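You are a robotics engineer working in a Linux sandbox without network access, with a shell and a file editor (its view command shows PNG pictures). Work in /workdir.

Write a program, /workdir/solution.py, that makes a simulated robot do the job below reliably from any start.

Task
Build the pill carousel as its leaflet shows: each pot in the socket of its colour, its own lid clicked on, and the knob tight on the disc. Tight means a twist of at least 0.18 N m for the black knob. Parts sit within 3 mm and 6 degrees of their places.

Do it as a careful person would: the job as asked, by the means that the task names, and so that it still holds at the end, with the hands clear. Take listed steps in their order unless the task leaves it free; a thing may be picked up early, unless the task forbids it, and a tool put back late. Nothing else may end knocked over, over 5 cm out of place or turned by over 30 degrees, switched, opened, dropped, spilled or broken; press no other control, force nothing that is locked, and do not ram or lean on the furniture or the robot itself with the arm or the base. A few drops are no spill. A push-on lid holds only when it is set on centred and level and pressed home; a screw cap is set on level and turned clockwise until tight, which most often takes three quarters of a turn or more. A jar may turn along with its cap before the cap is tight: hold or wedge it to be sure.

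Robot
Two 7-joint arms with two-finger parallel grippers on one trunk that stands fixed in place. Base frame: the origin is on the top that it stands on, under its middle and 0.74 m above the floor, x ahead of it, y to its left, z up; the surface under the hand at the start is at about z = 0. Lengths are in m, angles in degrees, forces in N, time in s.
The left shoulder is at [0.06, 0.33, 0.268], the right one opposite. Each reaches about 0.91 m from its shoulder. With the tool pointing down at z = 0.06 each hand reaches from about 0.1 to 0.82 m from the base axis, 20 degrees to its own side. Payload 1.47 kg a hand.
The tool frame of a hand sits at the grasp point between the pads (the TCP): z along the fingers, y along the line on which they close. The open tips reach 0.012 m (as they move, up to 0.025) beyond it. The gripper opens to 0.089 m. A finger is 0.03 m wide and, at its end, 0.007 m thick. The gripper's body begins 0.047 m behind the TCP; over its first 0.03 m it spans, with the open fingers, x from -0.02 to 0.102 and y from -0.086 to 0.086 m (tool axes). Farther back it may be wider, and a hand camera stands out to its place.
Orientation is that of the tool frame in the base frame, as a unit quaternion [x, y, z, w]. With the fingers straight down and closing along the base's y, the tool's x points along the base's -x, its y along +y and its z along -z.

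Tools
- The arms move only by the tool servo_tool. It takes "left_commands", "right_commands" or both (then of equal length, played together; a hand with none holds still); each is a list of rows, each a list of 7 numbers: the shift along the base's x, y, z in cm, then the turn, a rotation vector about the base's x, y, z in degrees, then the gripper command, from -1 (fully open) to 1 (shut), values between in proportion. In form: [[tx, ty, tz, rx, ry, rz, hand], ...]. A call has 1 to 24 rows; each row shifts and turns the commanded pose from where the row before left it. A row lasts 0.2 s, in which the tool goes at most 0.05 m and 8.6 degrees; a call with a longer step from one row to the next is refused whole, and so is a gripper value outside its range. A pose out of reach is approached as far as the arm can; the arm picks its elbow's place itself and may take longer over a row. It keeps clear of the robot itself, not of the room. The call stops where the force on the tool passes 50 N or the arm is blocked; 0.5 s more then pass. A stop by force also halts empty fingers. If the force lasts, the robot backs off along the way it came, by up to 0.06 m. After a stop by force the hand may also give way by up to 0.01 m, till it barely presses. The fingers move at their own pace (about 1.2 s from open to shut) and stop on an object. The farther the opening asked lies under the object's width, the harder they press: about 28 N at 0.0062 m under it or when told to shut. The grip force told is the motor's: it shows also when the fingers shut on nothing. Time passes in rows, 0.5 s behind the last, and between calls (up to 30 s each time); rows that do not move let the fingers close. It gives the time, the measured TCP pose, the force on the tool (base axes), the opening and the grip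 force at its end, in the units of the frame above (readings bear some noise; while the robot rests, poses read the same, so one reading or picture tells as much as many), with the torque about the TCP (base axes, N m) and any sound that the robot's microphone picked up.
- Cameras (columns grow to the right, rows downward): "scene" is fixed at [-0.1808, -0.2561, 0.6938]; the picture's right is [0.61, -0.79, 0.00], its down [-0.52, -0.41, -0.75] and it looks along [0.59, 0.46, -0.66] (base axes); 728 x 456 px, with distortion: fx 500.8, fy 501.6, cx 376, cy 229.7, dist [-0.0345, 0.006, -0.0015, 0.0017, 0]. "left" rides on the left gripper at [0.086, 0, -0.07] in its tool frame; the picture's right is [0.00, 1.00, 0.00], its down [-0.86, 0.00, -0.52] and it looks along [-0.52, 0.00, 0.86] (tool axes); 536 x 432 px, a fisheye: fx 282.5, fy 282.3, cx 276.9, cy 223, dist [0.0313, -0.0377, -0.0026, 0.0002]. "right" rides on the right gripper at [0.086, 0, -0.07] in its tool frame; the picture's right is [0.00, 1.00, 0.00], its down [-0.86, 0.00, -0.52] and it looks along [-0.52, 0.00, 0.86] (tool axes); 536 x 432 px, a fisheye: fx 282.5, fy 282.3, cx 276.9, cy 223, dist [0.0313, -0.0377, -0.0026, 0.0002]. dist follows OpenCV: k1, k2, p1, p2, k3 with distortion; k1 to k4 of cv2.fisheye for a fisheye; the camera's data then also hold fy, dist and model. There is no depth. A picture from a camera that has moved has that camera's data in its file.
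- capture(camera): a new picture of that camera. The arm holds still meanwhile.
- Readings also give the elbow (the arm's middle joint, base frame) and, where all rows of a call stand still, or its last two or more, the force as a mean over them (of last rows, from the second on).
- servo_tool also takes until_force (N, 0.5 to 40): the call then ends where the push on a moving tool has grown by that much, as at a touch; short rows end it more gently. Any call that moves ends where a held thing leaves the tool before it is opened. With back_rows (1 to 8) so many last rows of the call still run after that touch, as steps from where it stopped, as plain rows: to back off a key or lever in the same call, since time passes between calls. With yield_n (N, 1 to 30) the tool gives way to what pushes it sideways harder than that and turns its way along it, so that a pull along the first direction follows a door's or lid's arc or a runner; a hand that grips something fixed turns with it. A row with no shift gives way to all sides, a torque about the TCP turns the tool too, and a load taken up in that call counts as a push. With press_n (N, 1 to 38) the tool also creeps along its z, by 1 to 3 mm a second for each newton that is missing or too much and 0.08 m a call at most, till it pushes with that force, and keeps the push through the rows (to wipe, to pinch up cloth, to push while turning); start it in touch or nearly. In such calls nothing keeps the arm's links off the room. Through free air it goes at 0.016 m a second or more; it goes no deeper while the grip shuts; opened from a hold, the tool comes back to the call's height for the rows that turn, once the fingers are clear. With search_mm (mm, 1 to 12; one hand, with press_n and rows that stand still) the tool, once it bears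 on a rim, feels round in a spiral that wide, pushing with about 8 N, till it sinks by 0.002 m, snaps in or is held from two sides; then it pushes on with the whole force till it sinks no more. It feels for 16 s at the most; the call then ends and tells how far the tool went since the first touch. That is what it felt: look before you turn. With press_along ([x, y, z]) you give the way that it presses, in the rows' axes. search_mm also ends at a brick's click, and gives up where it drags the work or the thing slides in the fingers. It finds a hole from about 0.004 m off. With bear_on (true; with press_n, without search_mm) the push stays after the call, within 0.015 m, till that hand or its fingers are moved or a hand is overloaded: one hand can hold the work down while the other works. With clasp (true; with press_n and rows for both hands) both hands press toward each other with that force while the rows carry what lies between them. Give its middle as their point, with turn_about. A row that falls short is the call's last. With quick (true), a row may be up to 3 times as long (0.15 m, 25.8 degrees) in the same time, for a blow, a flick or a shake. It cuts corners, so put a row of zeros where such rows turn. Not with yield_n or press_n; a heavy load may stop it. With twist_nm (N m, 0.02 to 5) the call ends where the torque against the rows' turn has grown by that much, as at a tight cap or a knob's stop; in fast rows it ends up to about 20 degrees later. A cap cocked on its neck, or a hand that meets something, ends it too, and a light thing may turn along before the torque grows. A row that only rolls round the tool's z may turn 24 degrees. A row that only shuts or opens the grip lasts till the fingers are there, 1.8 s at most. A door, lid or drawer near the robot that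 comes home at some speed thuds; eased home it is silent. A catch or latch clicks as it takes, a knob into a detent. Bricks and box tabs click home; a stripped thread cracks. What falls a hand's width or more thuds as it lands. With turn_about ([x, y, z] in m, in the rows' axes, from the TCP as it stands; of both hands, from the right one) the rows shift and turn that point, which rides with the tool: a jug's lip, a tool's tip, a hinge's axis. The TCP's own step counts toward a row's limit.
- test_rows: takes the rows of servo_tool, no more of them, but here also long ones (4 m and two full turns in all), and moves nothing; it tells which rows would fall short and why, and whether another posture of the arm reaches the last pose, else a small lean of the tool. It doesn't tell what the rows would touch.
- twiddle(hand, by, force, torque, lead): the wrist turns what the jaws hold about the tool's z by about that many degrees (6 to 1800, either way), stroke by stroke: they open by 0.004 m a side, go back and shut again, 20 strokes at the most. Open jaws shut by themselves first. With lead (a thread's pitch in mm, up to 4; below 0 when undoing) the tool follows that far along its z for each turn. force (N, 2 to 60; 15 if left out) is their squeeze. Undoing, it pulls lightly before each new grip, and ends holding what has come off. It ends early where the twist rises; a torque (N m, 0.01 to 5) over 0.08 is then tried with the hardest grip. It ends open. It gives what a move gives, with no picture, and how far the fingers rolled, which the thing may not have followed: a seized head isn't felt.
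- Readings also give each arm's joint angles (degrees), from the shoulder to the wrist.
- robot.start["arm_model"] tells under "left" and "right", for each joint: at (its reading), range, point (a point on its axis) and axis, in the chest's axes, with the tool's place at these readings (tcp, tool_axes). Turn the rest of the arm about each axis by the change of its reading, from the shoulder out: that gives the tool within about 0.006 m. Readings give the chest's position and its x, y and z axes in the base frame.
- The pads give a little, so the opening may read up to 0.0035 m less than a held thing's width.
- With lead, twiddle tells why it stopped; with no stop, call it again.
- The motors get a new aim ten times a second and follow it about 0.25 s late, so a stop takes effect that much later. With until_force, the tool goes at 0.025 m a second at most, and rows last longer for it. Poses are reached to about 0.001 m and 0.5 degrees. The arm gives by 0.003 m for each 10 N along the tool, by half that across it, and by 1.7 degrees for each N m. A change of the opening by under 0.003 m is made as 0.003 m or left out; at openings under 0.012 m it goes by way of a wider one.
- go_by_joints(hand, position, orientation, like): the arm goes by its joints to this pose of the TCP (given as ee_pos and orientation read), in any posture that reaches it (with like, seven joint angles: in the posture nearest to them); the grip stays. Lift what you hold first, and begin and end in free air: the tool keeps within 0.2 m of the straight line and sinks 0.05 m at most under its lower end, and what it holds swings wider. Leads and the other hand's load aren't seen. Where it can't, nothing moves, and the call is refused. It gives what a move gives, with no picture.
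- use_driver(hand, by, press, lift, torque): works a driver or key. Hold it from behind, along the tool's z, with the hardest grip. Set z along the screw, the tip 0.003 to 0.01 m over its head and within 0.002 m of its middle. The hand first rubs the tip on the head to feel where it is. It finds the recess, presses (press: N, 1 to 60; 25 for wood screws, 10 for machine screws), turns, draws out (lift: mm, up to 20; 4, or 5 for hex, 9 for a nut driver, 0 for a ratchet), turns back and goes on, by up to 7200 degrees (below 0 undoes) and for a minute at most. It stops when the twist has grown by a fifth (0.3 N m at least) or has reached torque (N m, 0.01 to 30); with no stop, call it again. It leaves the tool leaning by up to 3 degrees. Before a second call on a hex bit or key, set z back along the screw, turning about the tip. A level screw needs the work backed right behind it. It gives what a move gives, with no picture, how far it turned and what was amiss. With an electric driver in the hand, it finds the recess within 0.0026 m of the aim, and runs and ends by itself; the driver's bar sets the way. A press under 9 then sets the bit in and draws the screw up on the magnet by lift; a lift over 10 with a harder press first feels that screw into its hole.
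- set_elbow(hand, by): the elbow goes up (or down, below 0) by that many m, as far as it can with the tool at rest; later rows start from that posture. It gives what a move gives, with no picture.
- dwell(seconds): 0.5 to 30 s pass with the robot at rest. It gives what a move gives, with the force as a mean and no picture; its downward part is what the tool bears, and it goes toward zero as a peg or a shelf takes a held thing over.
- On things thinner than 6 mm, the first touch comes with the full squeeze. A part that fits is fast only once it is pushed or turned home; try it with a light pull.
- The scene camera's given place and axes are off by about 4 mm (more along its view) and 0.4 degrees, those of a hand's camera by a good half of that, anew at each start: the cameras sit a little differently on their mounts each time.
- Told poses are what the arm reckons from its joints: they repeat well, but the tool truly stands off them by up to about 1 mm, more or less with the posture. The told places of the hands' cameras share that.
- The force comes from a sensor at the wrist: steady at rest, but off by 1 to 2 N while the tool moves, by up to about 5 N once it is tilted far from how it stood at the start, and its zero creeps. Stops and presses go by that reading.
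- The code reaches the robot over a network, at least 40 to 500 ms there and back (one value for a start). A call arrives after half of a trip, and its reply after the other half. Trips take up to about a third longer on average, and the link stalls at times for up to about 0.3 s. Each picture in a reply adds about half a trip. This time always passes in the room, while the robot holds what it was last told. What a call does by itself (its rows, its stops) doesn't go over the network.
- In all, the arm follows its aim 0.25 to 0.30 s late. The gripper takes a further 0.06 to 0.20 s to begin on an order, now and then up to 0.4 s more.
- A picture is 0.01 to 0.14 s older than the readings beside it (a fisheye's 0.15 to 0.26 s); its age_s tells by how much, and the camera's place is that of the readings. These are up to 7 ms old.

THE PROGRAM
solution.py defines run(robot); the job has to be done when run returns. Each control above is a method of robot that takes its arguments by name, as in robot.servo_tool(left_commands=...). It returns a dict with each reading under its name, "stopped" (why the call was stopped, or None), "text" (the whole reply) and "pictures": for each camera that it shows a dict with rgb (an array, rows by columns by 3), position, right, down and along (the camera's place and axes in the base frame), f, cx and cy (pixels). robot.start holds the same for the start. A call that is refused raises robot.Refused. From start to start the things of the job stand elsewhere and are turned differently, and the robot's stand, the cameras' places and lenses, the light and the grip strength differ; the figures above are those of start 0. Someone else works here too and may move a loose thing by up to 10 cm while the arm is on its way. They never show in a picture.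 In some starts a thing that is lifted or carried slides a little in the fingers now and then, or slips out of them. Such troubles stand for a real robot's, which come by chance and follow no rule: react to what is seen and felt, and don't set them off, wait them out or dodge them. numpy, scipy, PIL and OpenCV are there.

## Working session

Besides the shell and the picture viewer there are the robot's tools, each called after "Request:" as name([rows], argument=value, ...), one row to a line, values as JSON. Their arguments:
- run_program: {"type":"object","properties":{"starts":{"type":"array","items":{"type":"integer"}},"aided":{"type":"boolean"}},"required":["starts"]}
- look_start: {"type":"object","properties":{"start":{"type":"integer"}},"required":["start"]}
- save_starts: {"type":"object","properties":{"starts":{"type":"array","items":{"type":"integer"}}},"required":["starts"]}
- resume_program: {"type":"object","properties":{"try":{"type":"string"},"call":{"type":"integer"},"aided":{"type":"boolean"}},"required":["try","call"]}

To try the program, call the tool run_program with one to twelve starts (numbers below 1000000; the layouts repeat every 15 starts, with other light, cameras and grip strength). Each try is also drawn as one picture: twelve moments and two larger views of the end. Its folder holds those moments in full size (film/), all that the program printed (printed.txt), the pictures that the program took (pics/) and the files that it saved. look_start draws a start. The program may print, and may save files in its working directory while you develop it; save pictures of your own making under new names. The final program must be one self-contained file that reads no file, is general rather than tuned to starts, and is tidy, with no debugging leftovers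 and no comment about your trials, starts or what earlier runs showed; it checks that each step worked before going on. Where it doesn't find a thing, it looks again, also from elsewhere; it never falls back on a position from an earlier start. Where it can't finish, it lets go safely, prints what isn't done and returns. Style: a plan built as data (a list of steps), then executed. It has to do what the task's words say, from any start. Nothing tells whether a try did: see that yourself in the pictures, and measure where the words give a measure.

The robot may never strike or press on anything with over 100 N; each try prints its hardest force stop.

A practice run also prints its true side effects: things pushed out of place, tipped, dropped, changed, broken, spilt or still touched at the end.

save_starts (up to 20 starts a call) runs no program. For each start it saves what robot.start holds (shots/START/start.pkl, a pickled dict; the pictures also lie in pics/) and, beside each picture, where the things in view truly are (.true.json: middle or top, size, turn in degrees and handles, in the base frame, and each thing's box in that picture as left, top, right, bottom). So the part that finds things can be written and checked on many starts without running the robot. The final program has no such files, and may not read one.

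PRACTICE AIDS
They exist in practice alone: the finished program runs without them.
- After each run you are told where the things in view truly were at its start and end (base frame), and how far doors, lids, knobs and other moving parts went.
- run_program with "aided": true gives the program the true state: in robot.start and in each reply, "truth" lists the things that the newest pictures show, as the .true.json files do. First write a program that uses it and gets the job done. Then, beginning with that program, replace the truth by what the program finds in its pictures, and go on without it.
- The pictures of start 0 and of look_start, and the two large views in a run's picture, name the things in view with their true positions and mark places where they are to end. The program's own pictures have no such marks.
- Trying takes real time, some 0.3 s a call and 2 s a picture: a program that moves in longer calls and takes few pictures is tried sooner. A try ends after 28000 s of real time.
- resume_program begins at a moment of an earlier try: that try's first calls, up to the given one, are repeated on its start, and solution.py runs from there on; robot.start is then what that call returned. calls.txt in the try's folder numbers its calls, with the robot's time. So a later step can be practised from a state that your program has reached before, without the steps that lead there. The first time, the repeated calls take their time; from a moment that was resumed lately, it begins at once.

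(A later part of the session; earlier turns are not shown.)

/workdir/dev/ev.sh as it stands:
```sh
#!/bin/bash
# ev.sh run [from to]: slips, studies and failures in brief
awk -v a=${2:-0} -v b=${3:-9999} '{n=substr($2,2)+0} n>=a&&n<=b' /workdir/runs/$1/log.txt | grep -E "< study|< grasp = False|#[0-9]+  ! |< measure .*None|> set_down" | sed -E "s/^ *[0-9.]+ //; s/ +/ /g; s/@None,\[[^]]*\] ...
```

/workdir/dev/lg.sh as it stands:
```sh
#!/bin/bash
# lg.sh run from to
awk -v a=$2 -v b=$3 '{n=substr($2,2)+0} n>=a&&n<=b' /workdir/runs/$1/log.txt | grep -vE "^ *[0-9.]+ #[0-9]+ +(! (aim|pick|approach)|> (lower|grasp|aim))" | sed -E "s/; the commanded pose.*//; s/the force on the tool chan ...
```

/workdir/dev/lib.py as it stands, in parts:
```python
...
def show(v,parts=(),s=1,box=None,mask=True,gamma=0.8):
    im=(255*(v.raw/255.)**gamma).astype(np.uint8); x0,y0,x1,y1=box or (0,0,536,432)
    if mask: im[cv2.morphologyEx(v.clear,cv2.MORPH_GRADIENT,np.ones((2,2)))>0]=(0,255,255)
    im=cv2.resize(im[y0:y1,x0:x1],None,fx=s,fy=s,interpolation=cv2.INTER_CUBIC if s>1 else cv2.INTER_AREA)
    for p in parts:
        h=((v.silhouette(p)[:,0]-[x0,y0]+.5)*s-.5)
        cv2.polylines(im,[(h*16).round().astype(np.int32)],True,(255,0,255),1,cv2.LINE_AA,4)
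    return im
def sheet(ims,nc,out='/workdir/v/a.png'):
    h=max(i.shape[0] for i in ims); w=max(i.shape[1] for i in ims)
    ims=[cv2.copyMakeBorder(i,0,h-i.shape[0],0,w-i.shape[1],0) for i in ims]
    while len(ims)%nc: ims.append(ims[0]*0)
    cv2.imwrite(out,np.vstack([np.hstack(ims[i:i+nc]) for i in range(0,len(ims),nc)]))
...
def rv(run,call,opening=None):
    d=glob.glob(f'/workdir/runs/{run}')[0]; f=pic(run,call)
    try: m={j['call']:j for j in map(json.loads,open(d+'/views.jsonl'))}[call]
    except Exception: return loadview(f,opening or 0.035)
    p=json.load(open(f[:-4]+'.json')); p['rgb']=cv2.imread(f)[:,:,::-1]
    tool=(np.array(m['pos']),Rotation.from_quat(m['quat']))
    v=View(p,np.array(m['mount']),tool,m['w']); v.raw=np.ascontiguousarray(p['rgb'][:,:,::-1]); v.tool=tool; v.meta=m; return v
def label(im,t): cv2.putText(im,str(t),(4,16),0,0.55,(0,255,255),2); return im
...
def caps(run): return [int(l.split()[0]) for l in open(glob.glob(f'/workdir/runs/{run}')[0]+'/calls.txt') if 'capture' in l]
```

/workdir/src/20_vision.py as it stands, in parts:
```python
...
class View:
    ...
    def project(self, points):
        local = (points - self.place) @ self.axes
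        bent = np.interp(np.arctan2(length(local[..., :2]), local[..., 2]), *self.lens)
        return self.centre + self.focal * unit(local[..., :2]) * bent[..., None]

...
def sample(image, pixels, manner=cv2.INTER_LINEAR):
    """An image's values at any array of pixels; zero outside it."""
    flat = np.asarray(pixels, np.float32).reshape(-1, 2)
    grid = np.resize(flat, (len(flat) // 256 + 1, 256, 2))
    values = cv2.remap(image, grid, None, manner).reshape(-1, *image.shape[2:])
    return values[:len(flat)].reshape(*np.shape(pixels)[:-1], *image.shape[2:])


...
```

```bash
cd /workdir && cat dev/lib.py dev/ed.py dev/mkresume.py dev/x1.py; wc -l dev/mock.py
```

```text
import glob,json,pickle,sys,time,types
sys.path.insert(0,'/workdir/dev')
S=types.ModuleType('sol'); sys.modules['sol']=S
_src=''.join(open(f).read() for f in sorted(glob.glob('/workdir/src/[0-8]*.py')))
open('/tmp/sol_all.py','w').write(_src)
exec(compile(_src,'/tmp/sol_all.py','exec'),S.__dict__)
globals().update({k:v for k,v in S.__dict__.items() if not k.startswith('__')})
from lay import truth
np.set_printoptions(precision=4,suppress=True,linewidth=160)
R0=np.array([[0,1,0],[-0.8563,0,-0.5165],[-0.5165,0,0.8563]]).T
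def loadview(f,opening=0.089,mount=np.zeros(6)):
    if f.endswith('.pkl'): p=pickle.load(open(f,'rb'))['pic']
    else:
        p=json.load(open(f[:-4]+'.json')); p['rgb']=cv2.imread(f)[:,:,::-1]
    A=np.array([p['right'],p['down'],p['along']]).T@R0.T
    tool=(np.array(p['position'])-A@[0.086,0,-0.07],Rotation.from_matrix(A))
    v=View(p,mount,tool,opening); v.raw=np.ascontiguousarray(p['rgb'][:,:,::-1]); v.tool=tool; return v
def show(v,parts=(),s=1,box=None,mask=True,gamma=0.8):
    im=(255*(v.raw/255.)**gamma).astype(np.uint8); x0,y0,x1,y1=box or (0,0,536,432)
    if mask: im[cv2.morphologyEx(v.clear,cv2.MORPH_GRADIENT,np.ones((2,2)))>0]=(0,255,255)
    im=cv2.resize(im[y0:y1,x0:x1],None,fx=s,fy=s,interpolation=cv2.INTER_CUBIC if s>1 else cv2.INTER_AREA)
    for p in parts:
        h=((v.silhouette(p)[:,0]-[x0,y0]+.5)*s-.5)
        cv2.polylines(im,[(h*16).round().astype(np.int32)],True,(255,0,255),1,cv2.LINE_AA,4)
    return im
def sheet(ims,nc,out='/workdir/v/a.png'):
    h=max(i.shape[0] for i in ims); w=max(i.shape[1] for i in ims)
    ims=[cv2.copyMakeBorder(i,0,h-i.shape[0],0,w-i.shape[1],0) for i in ims]
    while len(ims)%nc: ims.append(ims[0]*0)
    cv2.imwrite(out,np.vstack([np.hstack(ims[i:i+nc]) for i in range(0,len(ims),nc)]))
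def pic(run,call):
    d=glob.glob(f'/workdir/runs/{run}')[0]
    caps=[int(l.split()[0]) for l in open(d+'/calls.txt') if 'capture' in l]
    fs=[f for f in sorted(glob.glob(d+'/pics/*.png'),key=lambda f:int(f.split('/')[-1].split('_')[0])) if '/000_' not in f]
    return fs[caps.index(call)-(len(caps)-len(fs))]
def rv(run,call,opening=None):
    d=glob.glob(f'/workdir/runs/{run}')[0]; f=pic(run,call)
    try: m={j['call']:j for j in map(json.loads,open(d+'/views.jsonl'))}[call]
    except Exception: return loadview(f,opening or 0.035)
    p=json.load(open(f[:-4]+'.json')); p['rgb']=cv2.imread(f)[:,:,::-1]
    tool=(np.array(m['pos']),Rotation.from_quat(m['quat']))
    v=View(p,np.array(m['mount']),tool,m['w']); v.raw=np.ascontiguousarray(p['rgb'][:,:,::-1]); v.tool=tool; v.meta=m; return v
def label(im,t): cv2.putText(im,str(t),(4,16),0,0.55,(0,255,255),2); return im
def survey_room(run,n=8):
    d=glob.glob(f'/workdir/runs/{run}')[0]
    caps=[int(l.split()[0]) for l in open(d+'/calls.txt') if 'capture' in l]
    V=[rv(run,c) for c in caps[:n]]; B=Builder.__new__(Builder); B.room=Room(); B.hold=None; B.room.identify(V); B.room.chart(V); return B,V
def mapim(H,P,s=5):
    im=cv2.applyColorMap((np.clip(H/0.27,0,1)*255).astype(np.uint8),cv2.COLORMAP_JET); im[H<0.005]=255
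    im=cv2.resize(im,None,fx=s,fy=s,interpolation=0)
    for p in P: cv2.circle(im,tuple((((p.foot[:2]-CORNER)/CELL+.5)*s).astype(int)),int(p.shape.radius/CELL*s),(0,0,0),1)
    return np.ascontiguousarray(im[::-1])
def caps(run): return [int(l.split()[0]) for l in open(glob.glob(f'/workdir/runs/{run}')[0]+'/calls.txt') if 'capture' in l]
def edit(f,*pairs):
    f='/workdir/src/'+f; s=open(f).read()
    for a,b in pairs:
        assert s.count(a)==1,(f,a,s.count(a)); s=s.replace(a,b)
    open(f,'w').write(s)
def between(f,a,b,new):
    f='/workdir/src/'+f; s=open(f).read(); i=s.index(a); j=s.index(b,i) if b else len(s); open(f,'w').write(s[:i]+new+s[j:])
"""mkresume.py RUN CALL [extra python file]: dev build that rebuilds the builder's state from an aided run."""
from lib import *
import base64,zlib,os,re
run,call=sys.argv[1],int(sys.argv[2]); d=f'/workdir/runs/{run}'
B,V=survey_room(run); room=B.room; cs=caps(run); gauged=[]
log=[l for l in open(d+'/log.txt') if re.match(r' *[\d.]+ #\d+',l) and int(l.split()[1][1:])<=call]
for l in log:
    if '< gauge' in l and 'True' in l:
        v=[rv(run,c) for c in [c for c in cs if c<=int(l.split()[1][1:])][-3:]]; room.chart(v[:1],skyline(v))
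m=[j for j in map(json.loads,open(d+'/views.jsonl')) if j['call']<=call][-1]
b=[re.findall(r'-?[\d.]+',l.split('True')[1]) for l in log if '< measure_base' in l and 'True' in l][-1]
fitted=[]; cur=None
for l in log:
    if '> seat' in l:
        cur=l.split('> seat ')[1].split('@')[0]
    if '< aim' in l and cur not in fitted: fitted.append(cur)
feet={}
for p in room.parts.values():
    t=m['truth'].get({"pot": f"{p.colour} pill pot", "lid": f"{p.colour} pot lid", "disc": "grey locking disc"}.get(p.kind))
    feet[str(p)]=[*t[0][:2],0.] if t else None if p.foot is None else p.foot.tolist()
print(fitted)
src=f'''
import base64, zlib
def _restore(robot):
    b = Builder(robot); room = b.room; b.arm = b.left; b.left.mount = np.array({m['mount']})
    b.left.opening = b.left.read("gripper_width") - 0.008 * b.left.gripping
    room.free = np.frombuffer(zlib.decompress(base64.b64decode({base64.b64encode(zlib.compress(room.free.tobytes()))!r})), bool).reshape({room.free.shape})
    room.table = np.float32({room.table.tolist()})
    room.set_base(Base(np.array([{b[0]}, {b[1]}, 0.0]), {b[2]}))
    for p in room.parts.values():
        f = {feet}[str(p)]; p.foot = None if f is None else np.array(f)
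        if str(p) in {fitted}: room.fit(p)
    room.chart([])
    plan = make_plan(b); stage = min(s.stage for s in plan if s.part and s.part not in room.fitted or s.stage == 9)
    for s in plan: s.done = s.stage < stage or (s.part in room.fitted and s.stage < 9)
    return b, plan
def _run(robot):
    b, plan = _restore(robot)
    _script(b, plan)
def _script(b, plan):
    execute(b, plan); b.park(); print([s.words for s in plan if not s.done])
'''+(open(sys.argv[3]).read() if len(sys.argv)>3 else '')
open('/tmp/x_resume.py','w').write(src); os.system('cd /workdir && ./mk.sh /tmp/x_resume.py')
def _script(b, plan):
    print(any(attempt("recover", b.recover) for _ in range(4)))
    execute(b, [s for s in plan if "yellow lid" in s.words or "purple lid" in s.words]); b.park()
83 dev/mock.py
```

```bash
cd /workdir && for s in 31 33 38 43; do echo "== $s"; dev/ev.sh 022_start$s | cut -c1-3500; done
```

```text
== 31
#145 SD|#148 ! seat FAKE SLIP|#165 study yellow pot = True [0.2844 0.3981 0.018 ] tilt 0 az 0 TRUE ([0.284,0.397,0.018],0)|#175 ! seat FAKE SLIP|#192 study yellow pot = True [0.3599 0.1795 0.0364] tilt 25 az 91 TRUE ([0.36,0.18,0.035],21)|#199 SD|#212 SD|#215 ! seat FAKE SLIP|#232 study red pot = True [0.2101 0.4321 0.0196] tilt 88 az -4 TRUE ([0.21,0.431,0.018],90)|#239 SD|#252 measure red pot@[0.29 0.5 0. ] = None |#265 study red pot = True [0.2906 0.4994 0.018 ] tilt 180 az -90 TRUE ([0.291,0.499,0.018],180)|#273 SD|#279 ! seat FAKE SLIP|#296 study red pot = False TRUE ([0.196,0.703,0.016],90)|#305 study red pot = False TRUE ([0.196,0.703,0.016],90)|#323 study red pot = False TRUE ([0.196,0.703,0.016],90)|#341 study red pot = False TRUE ([0.196,0.703,0.016],90)|#353 study red pot = False TRUE ([0.196,0.703,0.016],90)|#366 study red pot = False TRUE ([0.196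,0.703,0.016],90)|#389 study red pot = False TRUE ([0.196,0.703,0.016],90)|#398 ! recover the red pot is nowhere to be seen')|#428 study red pot = False TRUE ([0.196,0.703,0.016],90)|#437 study red pot = False TRUE ([0.196,0.703,0.016],90)|#455 study red pot = False TRUE ([0.196,0.703,0.016],90)|#467 study red pot = False TRUE ([0.196,0.703,0.016],90)|#479 study red pot = False TRUE ([0.196,0.703,0.016],90)|#491 study red pot = False TRUE ([0.196,0.703,0.016],90)|#504 study red pot = False TRUE ([0.196,0.703,0.016],90)|#525 ! seat the red pot is nowhere to be seen')|#538 study red pot = False TRUE ([0.196,0.703,0.016],90)|#556 study red pot = False TRUE ([0.196,0.703,0.016],90)|#571 study red pot = False TRUE ([0.196,0.703,0.016],90)|#586 study red pot = False TRUE ([0.196,0.703,0.016],90)|#595 study red pot = False TRUE ([0.196,0.703,0.016],90)|#607 study red pot = False TRUE ([0.196,0.703,0.016],90)|#628 study red pot = False TRUE ([0.196,0.703,0.016],90)|#637 ! seat the red pot is nowhere to be seen')|#650 study red pot = False TRUE ([0.196,0.703,0.016],90)|#659 study red pot = False TRUE ([0.196,0.703,0.016],90)|#677 study red pot = False TRUE ([0.196,0.703,0.016],90)|#689 study red pot = False TRUE ([0.196,0.703,0.016],90)|#704 study red pot = False TRUE ([0.196,0.703,0.016],90)|#713 study red pot = False TRUE ([0.196,0.703,0.016],90)|#737 ! seat the red pot is nowhere to be seen')|#750 study red pot = False TRUE ([0.196,0.703,0.016],90)|#759 study red pot = False TRUE ([0.196,0.703,0.016],90)|#768 study red pot = False TRUE ([0.196,0.703,0.016],90)|#789 study red pot = False TRUE ([0.196,0.703,0.016],90)|#807 study red pot = False TRUE ([0.196,0.703,0.016],90)|#816 study red pot = False TRUE ([0.196,0.703,0.016],90)|#828 study red pot = False TRUE ([0.196,0.703,0.016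],90)|#849 ! seat the red pot is nowhere to be seen')|#864 study red pot = False TRUE ([0.196,0.703,0.016],90)|#873 study red pot = False TRUE ([0.196,0.703,0.016],90)|#891 study red pot = False TRUE ([0.196,0.703,0.016],90)|#903 study red pot = False TRUE ([0.196,0.703,0.016],90)|#918 study red pot = False TRUE ([0.196,0.703,0.016],90)|#927 study red pot = False TRUE ([0.196,0.703,0.016],90)|#939 study red pot = False TRUE ([0.196,0.703,0.016],90)|#961 ! seat the red pot is nowhere to be seen')|#974 study red pot = False TRUE ([0.196,0.703,0.016],90)|#983 study red pot = False TRUE ([0.196,0.703,0.016],90)|#992 study red pot = False TRUE ([0.196,0.703,0.016],90)|#1011 study red pot = False TRUE ([0.196,0.703,0.016],90)|#1029 study red pot = False TRUE ([0.196,0.703,0.016],90)|#1042 study red pot = False TRUE ([0.1
== 33
#109 ! seat FAKE SLIP|#126 study yellow pot = True [0.3449 0.1707 0.0355] tilt 22 az -47 TRUE ([0.345,0.17,0.035],21)|#158 ! seat FAKE SLIP|#175 study green pot = True [0.3858 0.3247 0.0181] tilt 90 az 19 TRUE ([0.386,0.324,0.018],90)|#182 SD|#204 study green pot = True [0.4677 0.3636 0.0183] tilt 90 az 35 TRUE ([0.468,0.363,0.018],90)|#211 SD|#230 study green pot = True [0.4888 0.3738 0.018 ] tilt 0 az 0 TRUE ([0.489,0.374,0.018],0)|#256 ! seat FAKE SLIP|#273 study blue pot = True [0.404 0.3558 0.0181] tilt 90 az 80 TRUE ([0.404,0.356,0.018],90)|#280 SD|#302 study blue pot = True [0.4145 0.4162 0.018 ] tilt 0 az 0 TRUE ([0.415,0.416,0.018],0)|#327 ! seat FAKE SLIP|#344 study teal pot = True [0.3318 0.312 0.018 ] tilt 0 az 0 TRUE ([0.332,0.312,0.018],0)|#455 ! fit_lid FAKE SLIP|#472 study yellow lid = True [0.3823 0.0539 0.0057] tilt 0 az 0 TRUE ([0.382,0.054,0.006],0)|#544 ! fit_lid FAKE SLIP|#561 study purple lid = True [0.3868 0.2363 0.0565] tilt 5 az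 35 TRUE ([0.387,0.236,0.056],5)|#571 ! fit_lid FAKE SLIP|#591 study purple lid = True [0.5372 0.2175 0.0057] tilt 180 az -90 TRUE ([0.537,0.217,0.006],180)|#598 SD|#614 ! fit_lid FAKE SLIP|#631 study blue lid = True [0.2851 0.2633 0.0057] tilt 0 az 0 TRUE ([0.285,0.263,0.006],0)|#669 SD|#690 study purple lid = True [ 0.4498 -0.008 0.0057] tilt 180 az -90 TRUE ([0.449,-0.008,0.006],180)|#704 SD|#727 study purple lid = True [ 0.4508 -0.0093 0.0057] tilt 180 az -90 TRUE ([0.451,-0.01,0.006],180)|#734 SD|#754 study purple lid = True [ 0.433 -0.0027 0.003 ] tilt 7 az -84 TRUE ([0.433,-0.003,0.006],180)|#764 ! fit_lid FAKE SLIP|#781 study purple lid = True [0.4372 0.207 0.0344] tilt 110 az 54 TRUE ([0.437,0.207,0.034],110)|#781 ! fit_lid no hand gets at the purple lid')|#782 ! fit_lid no hand gets at the purple lid')|#783 ! fit_lid no hand gets at the purple lid')|#784 ! fit_lid no hand gets at the purple lid')|#785 ! fit_lid no hand gets at the purple lid')
== 38
#52 ! seat FAKE SLIP|#69 study orange pot = True [0.4225 0.2661 0.0363] tilt 26 az 101 TRUE ([0.423,0.266,0.035],25)|#160 SD|#189 SD|#205 ! seat FAKE SLIP|#222 study blue pot = True [0.3853 0.3296 0.0188] tilt 90 az 118 TRUE ([0.386,0.33,0.018],90)|#230 SD|#249 study blue pot = True [0.4335 0.352 0.018 ] tilt 0 az 0 TRUE ([0.434,0.352,0.018],0)|#270 SD|#273 ! seat FAKE SLIP|#290 study red pot = True [0.3455 0.4678 0.018 ] tilt 0 az 0 TRUE ([0.346,0.468,0.018],0)|#300 ! seat FAKE SLIP|#317 study red pot = True [0.4485 0.1732 0.03 ] tilt 0 az 0 TRUE ([0.449,0.173,0.03],0)|#343 ! fit_lid FAKE SLIP|#360 study red lid = True [0.4029 0.1751 0.0342] tilt 109 az 154 TRUE ([0.403,0.175,0.033],110)|#367 SD|#386 study red lid = True [0.4679 0.3417 0.0213] tilt 90 az -133 TRUE ([0.468,0.342,0.021],90)|#393 SD|#412 study red lid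 = True [0.4707 0.3451 0.0057] tilt 0 az 0 TRUE ([0.471,0.345,0.006],0)|#602 ! seat FAKE SLIP|#617 study grey disc = False TRUE ([0.383,0.185,0.061],0)|#629 study grey disc = False TRUE ([0.383,0.185,0.061],0)|#638 study grey disc = False TRUE ([0.383,0.185,0.061],0)|#650 study grey disc = False TRUE ([0.383,0.185,0.061],0)|#659 study grey disc = False TRUE ([0.383,0.185,0.061],0)|#679 study grey disc = False TRUE ([0.383,0.185,0.061],0)|#688 study grey disc = False TRUE ([0.383,0.185,0.061],0)|#700 study grey disc = False TRUE ([0.383,0.185,0.061],0)|#709 study grey disc = False TRUE ([0.383,0.185,0.061],0)|#735 study grey disc = False TRUE ([0.383,0.185,0.061],0)|#769 study grey disc = False TRUE ([0.383,0.185,0.061],0)|#875 study grey disc = False TRUE ([0.383,0.185,0.061],0)|#884 study grey disc = False TRUE ([0.383,0.185,0.061],0)|#896 study grey disc = False TRUE ([0.383,0.185,0.061],0)|#917 study grey disc = False TRUE ([0.383,0.185,0.061],0)|#930 study grey disc = False TRUE ([0.383,0.185,0.061],0)|#957 study grey disc = False TRUE ([0.383,0.185,0.061],0)|#975 study grey disc = False TRUE ([0.383,0.185,0.061],0)|#984 study grey disc = False TRUE ([0.383,0.185,0.061],0)|#987 ! recover the grey disc is nowhere to be seen')|#1000 study grey disc = False TRUE ([0.383,0.185,0.061],0)|#1009 study grey disc = False TRUE ([0.383,0.185,0.061],0)|#1018 study grey disc = False TRUE ([0.383,0.185,0.061],0)|#1031 study grey disc = False TRUE ([0.383,0.185,0.061],0)|#1040 study grey disc = False TRUE ([0.383,0.185,0.061],0)|#1052 study grey disc = False TRUE ([0.383,0.185,0.061],0)|#1061 study grey disc = False TRUE ([0.383,0.185,0.061],0)|#1073 study grey disc = False TRUE ([0.383,0.185,0.061],0)|#1091 study grey disc = False TRUE ([0.383,0.185,0.061],0)|#1107 study grey disc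 = False TRUE ([0.383,0.185,0.061],0)|#1129 study grey disc = False TRUE ([0.383,0.185,0.061],0)|#1166 study grey disc = False TRUE ([0.383,0.185,0.061],0)|#1178 study grey disc = False TRUE ([0.383,0.185,0.061],0)|#1190 study grey disc = False TRUE ([0.383,0.185,0.061],0)|#1199 study grey disc = False TRUE ([0.383,0.185,0.061],0)|#1208 ! seat out of reach')|#1227 study grey disc = False TRUE ([0.383,0.185,0.061],0)|#1236 study grey disc = False TRUE ([0.383,0.185,0.061],0)|#1245 study grey disc = False TRUE ([0.383,0.185,0.061],0)|#1257 study grey disc = False TRUE ([0.383,0.185,0.061],0)|#1266 study grey disc = False TRUE ([0.383,0.185,0.061],0)|#1285 study grey disc = False TRUE ([0.383,0.185,0.061],0)|#1294 study grey disc = False TRUE ([0.383,0.185,0.061],0)|#1306 study grey disc = False TRUE ([0.383,0.185,0.061],0)|#1319 study grey disc = False TRUE ([0.
== 43
#127 SD|#154 SD|#170 ! seat FAKE SLIP|#185 study green pot = True [0.3064 0.2418 0.0307] tilt 90 az -62 TRUE ([0.306,0.242,0.03],90)|#185 ! seat no hand gets at the green pot')|#186 ! seat no hand gets at the green pot')|#187 ! seat no hand gets at the green pot')|#188 ! seat no hand gets at the green pot')|#189 ! seat no hand gets at the green pot')|#190 ! seat no hand gets at the green pot')|#191 ! seat no hand gets at the green pot')
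```

```bash
cd /workdir/dev && cat > /tmp/a.py <<'E'
from lib import *
ims=[]
for run,lo,hi,n in (('022_start31',279,398,8),):
    cs=[c for c in caps(run) if lo<=c<=hi]; print(cs)
    for c in cs:
        v=rv(run,c); px=v.project(np.array([0.196,0.703,0.016]))
        if sample(v.clear,px[None])[0]: 
            im=show(v,mask=False); cv2.circle(im,px.astype(int),40,(0,255,255),1); ims.append(label(im,c))
sheet(ims[:6],3)
E
python3 /tmp/a.py 2>&1 | tail; cp /tmp/a.py a_tmp.py; python3 a_tmp.py
```

```text
Traceback (most recent call last):
  File "/tmp/a.py", line 1, in <module>
    from lib import *
ModuleNotFoundError: No module named 'lib'
[287, 290, 293, 296, 299, 302, 305, 308, 311, 314, 317, 320, 323, 326, 329, 332, 338, 341, 344, 347, 350, 353, 357, 360, 363, 366, 369, 372, 375, 378, 381, 386, 389, 392, 395, 398]
```

View /workdir/v/a.png

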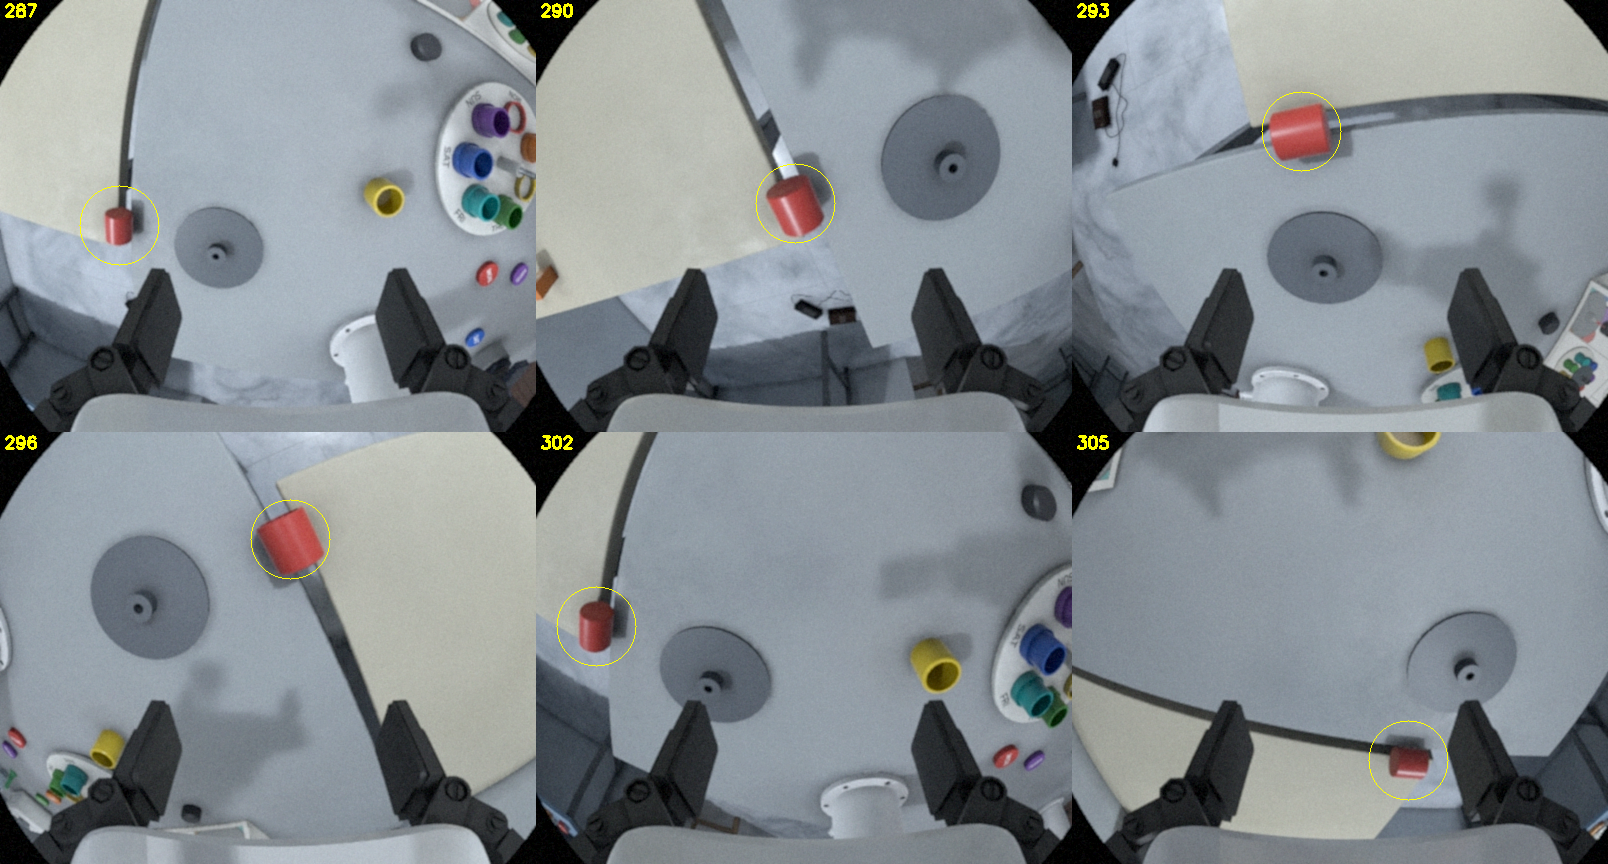

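```bash
cd /workdir && dev/lg.sh 022_start31 265 297 170 | grep -v "\. servo" | cut -c1-170 | tail -40
```

```text
 360.0 #265 fit [ 0.33 -0.04 -0.35 -17.9 -39.74 -18.34] 0.97
 360.0 #265 fit [-0.32 0.47 1.24 0. 0. 0. ] 0.53
 360.0 #265 fit [ -1.31 -0.36 0.3 13.36 -43.84 -0.41] 0.26
 360.0 #265 likely -0.27 tilt 0
 360.0 #265 fit [0. 0. 0. 0. 0. 0.] 0.00
 360.0 #265 likely -0.00 tilt 180
 360.0 #265 fit [ 0.14 -0.05 -0.19 -0.54 -4.82 -7.35] 0.96
 360.0 #265 < study red pot@None,[0.2909 0.499 0.018 ] = True middle [0.2906 0.4994 0.018 ] tilt 180 az -90 TRUE ([0.291,0.499,0.018],180,'')
 370.8 #268 < approach [ 0.3089 0.5015 0.0314 186.3028 60. ] [(0,16.3)] [ 34.564 0.302 0.031 151.739 60. ] J[-156 -60 123 99 18 101 139]
 370.8 #269 . capture 
 370.8 #269 fit [ 0.97 -0.23 0.1 0. 0. 0. ] 0.93
 370.8 #269 < measure red pot@[0.2906 0.4994 0.036 ] = [ 0.001 -0.0002 0. ] 
 376.0 #272 < grasp = True 
 377.6 #273 > set_down 
 383.5 #276 . go_by 0 {'hand': 'left','position': [0.26000000000000006,0.6764101615137754,0.17],'orientation': [6.123233995736766e-17,1.0,6.123233995736766e-17,3.74939945
 386.8 #279 ! set_down Trouble('FAKE the held thing left the tool')
 386.8 #279 ! seat Trouble('FAKE the held thing left the tool')
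 386.8 #279 > recover 
 390.7 #283 > search red pot@None,[0.3012 0.5252 0.1144]
 395.6 #285 < approach [ 0.2814 0.5221 0.22 10.9464 8. ] [(0,1.4)] [ 40.946 0.293 0.22 -30. 8. ] J[ -7 -50 -32 154 -23 64 -10]
 397.0 #287 . capture TRUTH red pill pot [0.196,0.703,0.016] 90 
 399.4 #289 < approach [ 0.2057 0.6835 0.14 -22.3912 0. ] [(0,0.5)] [ 67.609 0.382 0.14 -90. 0. ] J[ 7 -31 -72 140 -36 56 -62]
 399.4 #290 . capture 
 403.9 #292 < approach [ 0.2201 0.6553 0.14 78.7926 0. ] [(0,1.2)] [63.793 0.363 0.14 15. 0. ] J[-15 -20 -48 146 -19 49 30]
 403.9 #293 . capture 
 407.1 #295 < approach [ 0.2418 0.6664 0.14 151.6124 0. ] [(0,0.8)] [61.612 0.382 0.14 90. 0. ] J[-25 -12 -36 143 -10 47 97]
 407.1 #296 . capture 
 407.1 #296 fit [-0.17 0.09 -1.21 0. 0. 0. ] 0.70
 407.1 #296 fit [ 0.11 0.24 0.06 -0.43 -33.01 -8.06] 0.57
 407.1 #296 likely 0.01 tilt 89
 407.1 #296 fit [-0.09 -0. -0. 0.03 0.37 -0.93] 0.75
 407.1 #296 likely 0.01 tilt 91
 407.1 #296 fit [ 0.03 -0.09 -0.15 22.13 3.7 -13.73] 0.76
 407.1 #296 fit [-2.4 1.06 -5.75 0. 0. 0. ] 0.05
 407.1 #296 fit [ -0.06 0.36 -0.24 -14.98 0.38 -0.1 ] 0.08
 407.1 #296 likely -0.42 tilt 0
 407.1 #296 fit [0. 0. 0. 0. 0. 0.] 0.00
 407.1 #296 likely -0.00 tilt 180
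 407.1 #296 fit [ 0.87 -0.97 -0.74 83.4 -8.41 -3.03] 0.05
 407.1 #296 < study red pot@None,[0.2237 0.675 0.066 ] = False TRUE ([0.196,0.703,0.016],90,'')
```

```bash
cd /workdir/dev && cat > a_tmp.py <<'E'
from lib import *
ims=[]
run='022_start38'
cs=[c for c in caps(run) if 602<=c<=640]; print(cs)
for c in cs[:6]:
    v=rv(run,c); ims.append(label(show(v,mask=False),c))
sheet(ims[:6],3)
E
python3 a_tmp.py; cd ..; dev/lg.sh 022_start38 600 630 150 | grep -v "\. servo" | cut -c1-150 | tail -50
```

```text
[608, 611, 614, 617, 620, 623, 626, 629, 632, 635, 638]
 983.8 #600 . capture TRUTH grey locking disc [0.321,0.107,0.112] 0 
 983.8 #600 fit [ 0.11 0.32 -0.38 0. 7.01 0. ] 0.93
 983.8 #600 fit [-0.02 -0.02 -0.06 0. 0. 0. ] 0.94
 983.8 #600 < measure_hold View = True disc [ 0.094 0.3191 31.0901] pitch -0.3
 983.8 #600 fit [-0.07 0.04 -0.37 -1.1 ] 0.81
 983.8 #600 < measure_base True [0.3835 0.1843] 350.25
 983.8 #600 < aim = [ 0.3833 0.1846 0.0834 50.759 -0.2562] 
 988.9 #602 ! lower Trouble('FAKE the held thing left the tool')
 988.9 #602 ! seat Trouble('FAKE the held thing left the tool')
 988.9 #602 > recover 
 991.4 #604 > search grey disc@None,[0.3834 0.1842 0.1188]
 994.0 #606 < approach [ 0.3707 0.1687 0.22 47.5693 8. ] [(0,0.4)] [-27.431 0.35 0.22 75. 8. ] J[ 10 -26 20 142 1 60 75]
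 995.9 #608 . capture TRUTH grey locking disc [0.383,0.185,0.061] 0 
 999.0 #610 < approach [ 0.3641 0.1776 0.14 63.3863 0. ] [(0,0.3)] [-26.614 0.34 0.14 90. 0. ] J[ 7 -19 19 151 9 48 83]
 999.0 #611 . capture 
1003.1 #613 < approach [ 0.3522 0.1989 0.14 -9.169 0. ] [(0,0.6)] [-24.169 0.32 0.14 15. 0. ] J[ 18 -22 6 154 4 48 12]
1003.1 #614 . capture 
1007.7 #616 < approach [ 0.3799 0.2144 0.14 -109.8721 0. ] [(0,0.8)] [-19.872 0.34 0.14 -90. 0. ] J[ 31 -18 -12 151 -5 48 -86]
1007.7 #617 . capture 
1007.7 #617 fit [ 0.19 0.23 -0.06 -0.12] 0.44
1007.7 #617 fit [ -0.32 -1.4 -0.08 -30.17] 0.45
1007.7 #617 < measure_base False [0.3835 0.1843] 350.25
1007.7 #617 fit [-1.33 -0.11 -1.47 0. 0. 0. ] 0.21
1007.7 #617 likely -42.66 tilt 43
1007.7 #617 likely -137.34 tilt 137
1007.7 #617 fit [-0.53 0.02 -0.55 -3.89 3.99 23.94] 0.23
1007.7 #617 fit [0. 0. 0. 0. 0. 0.] 0.00
1007.7 #617 likely -0.00 tilt 0
1007.7 #617 likely -180.00 tilt 180
1007.7 #617 fit [0. 0. 0. 0. 0. 0.] 0.00
1007.7 #617 < study grey disc@None,[0.372 0.196 0.0022] = False TRUE ([0.383,0.185,0.061],0,'')
1013.6 #619 < approach [ 0.1995 0.0309 0.25 -125. 20. ] [(0,0.0)] [-65. 0.33 0.25 -60. 20. ] J[ 53 -35 1 148 22 63 -81]
1013.6 #620 . capture 
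1017.1 #622 < approach [ 0.1627 0.1192 0.14 -154.0342 0. ] [(0,0.3)] [-64.034 0.234 0.14 -90. 0. ] J[ 58 -45 6 169 5 57 -94]
1017.1 #623 . capture 
1021.4 #625 < approach [ 0.1427 0.1154 0.14 -68.9273 0. ] [(0,0.7)] [-68.927 0.23 0.14 0. 0. ] J[ 44 -50 27 168 23 61 -19]
1021.4 #626 . capture 
1025.7 #628 < approach [ 0.1253 0.1048 0.14 16.1797 0. ] [(0,0.8)] [-73.82 0.234 0.14 90. 0. ] J[ 29 -60 45 166 41 71 56]
1025.7 #629 . capture 
1025.7 #629 fit [ 0.09 0.98 -0.78 0. 0. 0. ] 0.08
1025.7 #629 likely -94.85 tilt 95
1025.7 #629 likely -85.15 tilt 85
1025.7 #629 fit [ -0.48 1.58 1.8 -6.92 -4.01 -24.07] 0.12
1025.7 #629 fit [-1.84 -0.84 -3.43 0. 0. 0. ] 0.07
1025.7 #629 likely -0.00 tilt 0
1025.7 #629 likely -180.00 tilt 180
1025.7 #629 fit [ 0.3 -0.34 -1.65 3.68 -35.57 -4.26] 0.09
1025.7 #629 < study grey disc@None,[0.144 0.112 0.0022] = False TRUE ([0.383,0.185,0.061],0,'')
```

View /workdir/v/a.png

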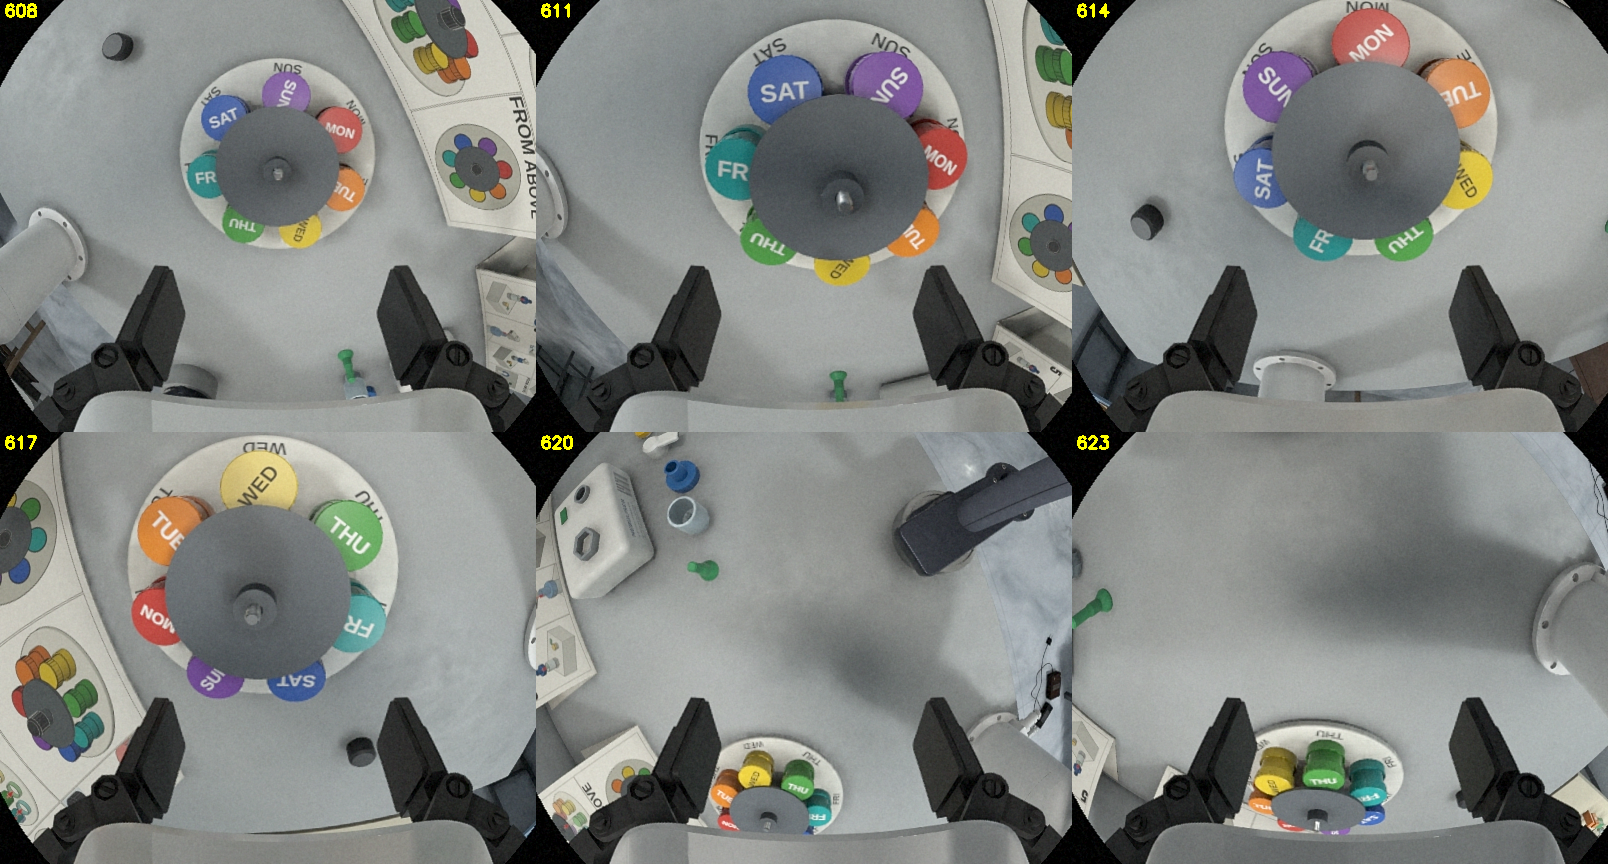

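```bash
cd /workdir/dev && cat > a_tmp.py <<'E'
from lib import *
ims=[]
for run,hi,p in (('022_start33',781,[0.437,0.207,0.034]),('022_start43',185,[0.306,0.242,0.03])):
  cs=[c for c in caps(run) if c<=hi][-3:]
  for c in cs:
    v=rv(run,c); x,y=v.project(np.array(p)).astype(int); x=min(max(x,130),406); y=min(max(y,105),327)
    ims.append(label(show(v,mask=False,s=1.8,box=(x-130,y-105,x+130,y+105)),c))
sheet(ims[:6],3)
E
python3 a_tmp.py; cd ..; dev/lg.sh 022_start33 591 765 170 | grep -E "approach|study|grasp|lower|set_down|likely" | cut -c1-170
```

```text
 872.4 #591 likely -0.00 tilt 1
 872.4 #591 likely 0.11 tilt 179
 872.4 #591 likely -0.00 tilt 0
 872.4 #591 likely 0.11 tilt 180
 872.4 #591 < study purple lid@None,[0.5377 0.2173 0.0057] = True middle [0.5372 0.2175 0.0057] tilt 180 az -90 TRUE ([0.537,0.217,0.006],180,'')
 877.2 #593 < approach [ 0.1701 0.2438 0.0301 -23.2125 -23. ] [(0,4.5)] [-38.05 0.14 0.03 14.838 -23. ] J[ 16 -30 18 168 13 64 -1]
 883.2 #597 < grasp = True 
 884.9 #598 > set_down 
 886.7 #600 < approach [ 0.2311 0.1589 0.0301 -45. -23. ] [(0,1.6)] [-45. 0.242 0.03 0. -23. ] J[ 20 -11 26 153 5 59 -4]
 892.6 #602 < lower = -0.0000 
 898.5 #606 < approach [ 0.23 0.16 0.0262 15. 0. ] [(0,0.5)] [-45. 0.24 0.026 60. 0. ] J[ 20 -36 31 172 27 43 40]
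 904.7 #610 < grasp = True 
 915.7 #620 < approach [ 0.3524 0.2503 0.22 -0.2413 8. ] [(0,0.3)] [-15.241 0.303 0.22 15. 8. ] J[ 1 -41 14 154 9 59 8]
 920.3 #624 < approach [ 0.2784 0.2448 0.14 68.6913 0. ] [(0,0.6)] [-21.309 0.234 0.14 90. 0. ] J[ -7 -50 30 168 27 61 68]
 923.9 #627 < approach [ 0.2806 0.265 0.14 -16.4144 0. ] [(0,0.7)] [-16.414 0.23 0.14 0. 0. ] J[ 8 -47 10 169 9 58 -7]
 927.5 #630 < approach [ 0.2897 0.2832 0.14 -101.5201 0. ] [(0,0.8)] [-11.52 0.234 0.14 -90. 0. ] J[ 23 -46 -12 168 -10 57 -81]
 927.5 #631 likely -0.00 tilt 2
 927.5 #631 likely -0.32 tilt 178
 927.5 #631 likely -0.00 tilt 0
 927.5 #631 likely -0.30 tilt 180
 927.5 #631 < study blue lid@None,[0.284 0.264 0.0057] = True middle [0.2851 0.2633 0.0057] tilt 0 az 0 TRUE ([0.285,0.263,0.006],0,'')
 931.5 #633 < approach [ 0.2851 0.2633 0.0262 -46.5004 0. ] [(0,0.8)] [-16.5 0.235 0.026 -30. 0. ] J[ 15 -34 2 174 2 40 -31]
 937.7 #637 < grasp = True 
 943.8 #640 < approach [ 0.4081 0.2526 0.0665 -162.5313 0. ] [(0,3.1)] [ -12.531 0.357 0.066 -150. 0. ] J[ 42 -4 -32 146 -3 38 -150]
 947.9 #643 < lower = 0.0005 
 952.8 #647 < approach [ 0.4093 0.2521 0.0665 -132.5784 0. ] [(0,0.5)] [ -12.578 0.358 0.066 -120. 0. ] J[ 38 -8 -26 151 -6 36 -116]
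 963.5 #654 < approach [ 0.479 0.2723 0.27 -37.8416 13. ] [(0,1.0)] [ -7.842 0.423 0.27 -30. 13. ] J[ 22 -19 -16 132 2 55 -32]
 975.5 #662 < approach [ 0.0931 0.7086 0.33 51.2789 0. ] [(0,0.0)] [ 85. 0.38 0.33 -33.721 0. ] J[-24 -31 -46 119 -22 84 -13]
 980.5 #664 < approach [ 0.5361 0.2177 0.0292 168.9218 -15. ] [(0,50.2)] [ 48.997 0.726 0.029 119.925 -15. ] J[ 43 58 20 58 -34 64 -101]
 986.4 #668 < grasp = True 
 988.1 #669 > set_down 
 995.8 #672 < approach [ 0.4087 0.007 0.0287 -18.2705 60. ] [(0,22.2)] [ 44.022 0.485 0.029 -62.292 60. ] J[ 38 25 30 129 -87 72 148]
1001.6 #674 < lower = 0.0008 
1008.5 #678 < approach [ 0.3401 -0.4051 0.33 -82.4984 0. ] [(0,0.0)] [-15. 0.29 0.33 -67.498 0. ] J[ 9 -39 -17 132 -10 86 79]
1014.0 #680 < approach [ 0.4237 0.019 0.22 -70.5322 8. ] [(0,0.3)] [-40.532 0.479 0.22 -30. 8. ] J[ 36 -3 3 123 5 52 -34]
1017.8 #683 < approach [ 0.4696 0.0002 0.14 -158.8414 0. ] [(0,0.8)] [ -38.841 0.526 0.14 -120. 0. ] J[ 32 16 8 112 -3 52 -118]
1022.0 #686 < approach [ 0.4395 0.0101 0.14 -55.1312 0. ] [(0,0.7)] [-40.131 0.496 0.14 -15. 0. ] J[ 42 11 -2 119 0 50 -15]
1026.2 #689 < approach [ 0.4377 -0.0216 0.14 47.05 0. ] [(0,0.8)] [-42.95 0.516 0.14 90. 0. ] J[ 48 15 -5 114 2 52 89]
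1026.2 #690 likely -0.00 tilt 4
1026.2 #690 likely 0.15 tilt 176
1026.2 #690 likely -0.00 tilt 0
1026.2 #690 likely 0.18 tilt 180
1026.2 #690 < study purple lid@None,[ 0.4507 -0.0064 0.0057] = True middle [ 0.4498 -0.008 0.0057] tilt 180 az -90 TRUE ([0.449,-0.008,0.006],180,'')
1030.3 #692 < approach [ 0.3712 0.0072 0.27 -16.0442 13. ] [(0,0.8)] [-46.044 0.448 0.27 30. 13. ] J[ 52 -14 -3 128 -10 55 38]
1041.6 #699 < approach [ 0.4465 -0.0091 0.0304 -160.9263 -30. ] [(0,16.7)] [ -41.257 0.514 0.03 -119.669 -30. ] J[ 64 16 -13 128 -46 35 -70]
1047.5 #703 < grasp = True 
1049.2 #704 > set_down 
1058.1 #707 < approach [ 0.4065 -0.027 0.0264 16.5911 58. ] [(0,17.5)] [-45.858 0.497 0.026 62.449 58. ] J[ 22 32 48 127 -92 79 146]
1064.2 #709 < lower = -0.0004 
1070.1 #713 < approach [ 0.4108 -0.0257 0.22 14.6044 8. ] [(0,0.4)] [-45.396 0.5 0.22 60. 8. ] J[-28 18 82 115 -28 62 82]
1078.5 #720 < approach [ 0.3937 0.0167 0.14 46.8099 0. ] [(0,1.9)] [-43.19 0.458 0.14 90. 0. ] J[ 29 5 14 127 -2 49 91]
1082.7 #723 < approach [ 0.3937 0.0462 0.14 -55.3805 0. ] [(0,2.3)] [-40.381 0.438 0.14 -15. 0. ] J[ 24 1 16 132 0 48 -15]
1086.1 #726 < approach [ 0.4169 0.0434 0.14 -128.762 0. ] [(0,2.3)] [-38.762 0.458 0.14 -90. 0. ] J[ 22 4 17 127 -2 48 -88]
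1086.1 #727 likely -0.00 tilt 5
1086.1 #727 likely 0.07 tilt 175
1086.1 #727 likely -0.00 tilt 0
1086.1 #727 likely 0.13 tilt 180
1086.1 #727 < study purple lid@None,[ 0.4506 -0.0092 0.0057] = True middle [ 0.4508 -0.0093 0.0057] tilt 180 az -90 TRUE ([0.451,-0.01,0.006],180,'')
1091.1 #729 < approach [ 0.4476 -0.0104 0.0304 -160.9659 -30. ] [(0,19.7)] [ -41.296 0.516 0.03 -119.67 -30. ] J[ 37 17 16 126 -55 41 -65]
1097.0 #733 < grasp = True 
1098.7 #734 > set_down 
1107.0 #737 < approach [ 0.4247 -0.0423 0.0313 76.5911 45. ] [(0,19.3)] [-45.595 0.521 0.031 122.186 45. ] J[ 37 51 33 78 -49 100 156]
1113.2 #739 < lower = -0.0016 
1119.1 #743 < approach [ 0.4163 -0.0345 0.27 44.3424 13. ] [(0,1.9)] [-45.658 0.51 0.27 90. 13. ] J[ 6 10 49 102 -21 75 106]
1123.0 #747 < approach [ 0.429 -0.0217 0.19 76.3738 5. ] [(0,1.8)] [-43.626 0.51 0.19 120. 5. ] J[ 6 16 43 108 -16 65 132]
1127.2 #750 < approach [ 0.4151 0.0069 0.19 -27.2966 5. ] [(0,2.5)] [-42.297 0.48 0.19 15. 5. ] J[-12 2 55 124 -4 51 18]
1131.3 #753 < approach [ 0.4463 0.0128 0.19 -129.3856 5. ] [(0,2.2)] [-39.386 0.5 0.19 -90. 5. ] J[-22 16 64 114 -12 59 -82]
1131.3 #754 likely -0.00 tilt 6
1131.3 #754 likely -0.08 tilt 174
1131.3 #754 likely -0.00 tilt 0
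1131.3 #754 likely 0.00 tilt 180
1131.3 #754 < study purple lid@None,[ 0.433 -0.0021 0.0057] = True middle [ 0.433 -0.0027 0.003 ] tilt 7 az -84 TRUE ([0.433,-0.003,0.006],180,'')
1135.8 #756 < approach [ 0.433 -0.0025 0.025 -56.6815 0. ] [(0,0.5)] [-41.716 0.5 0.025 -14.965 0. ] J[ 3 23 41 120 -21 44 0]
1141.7 #760 < grasp = True 
```

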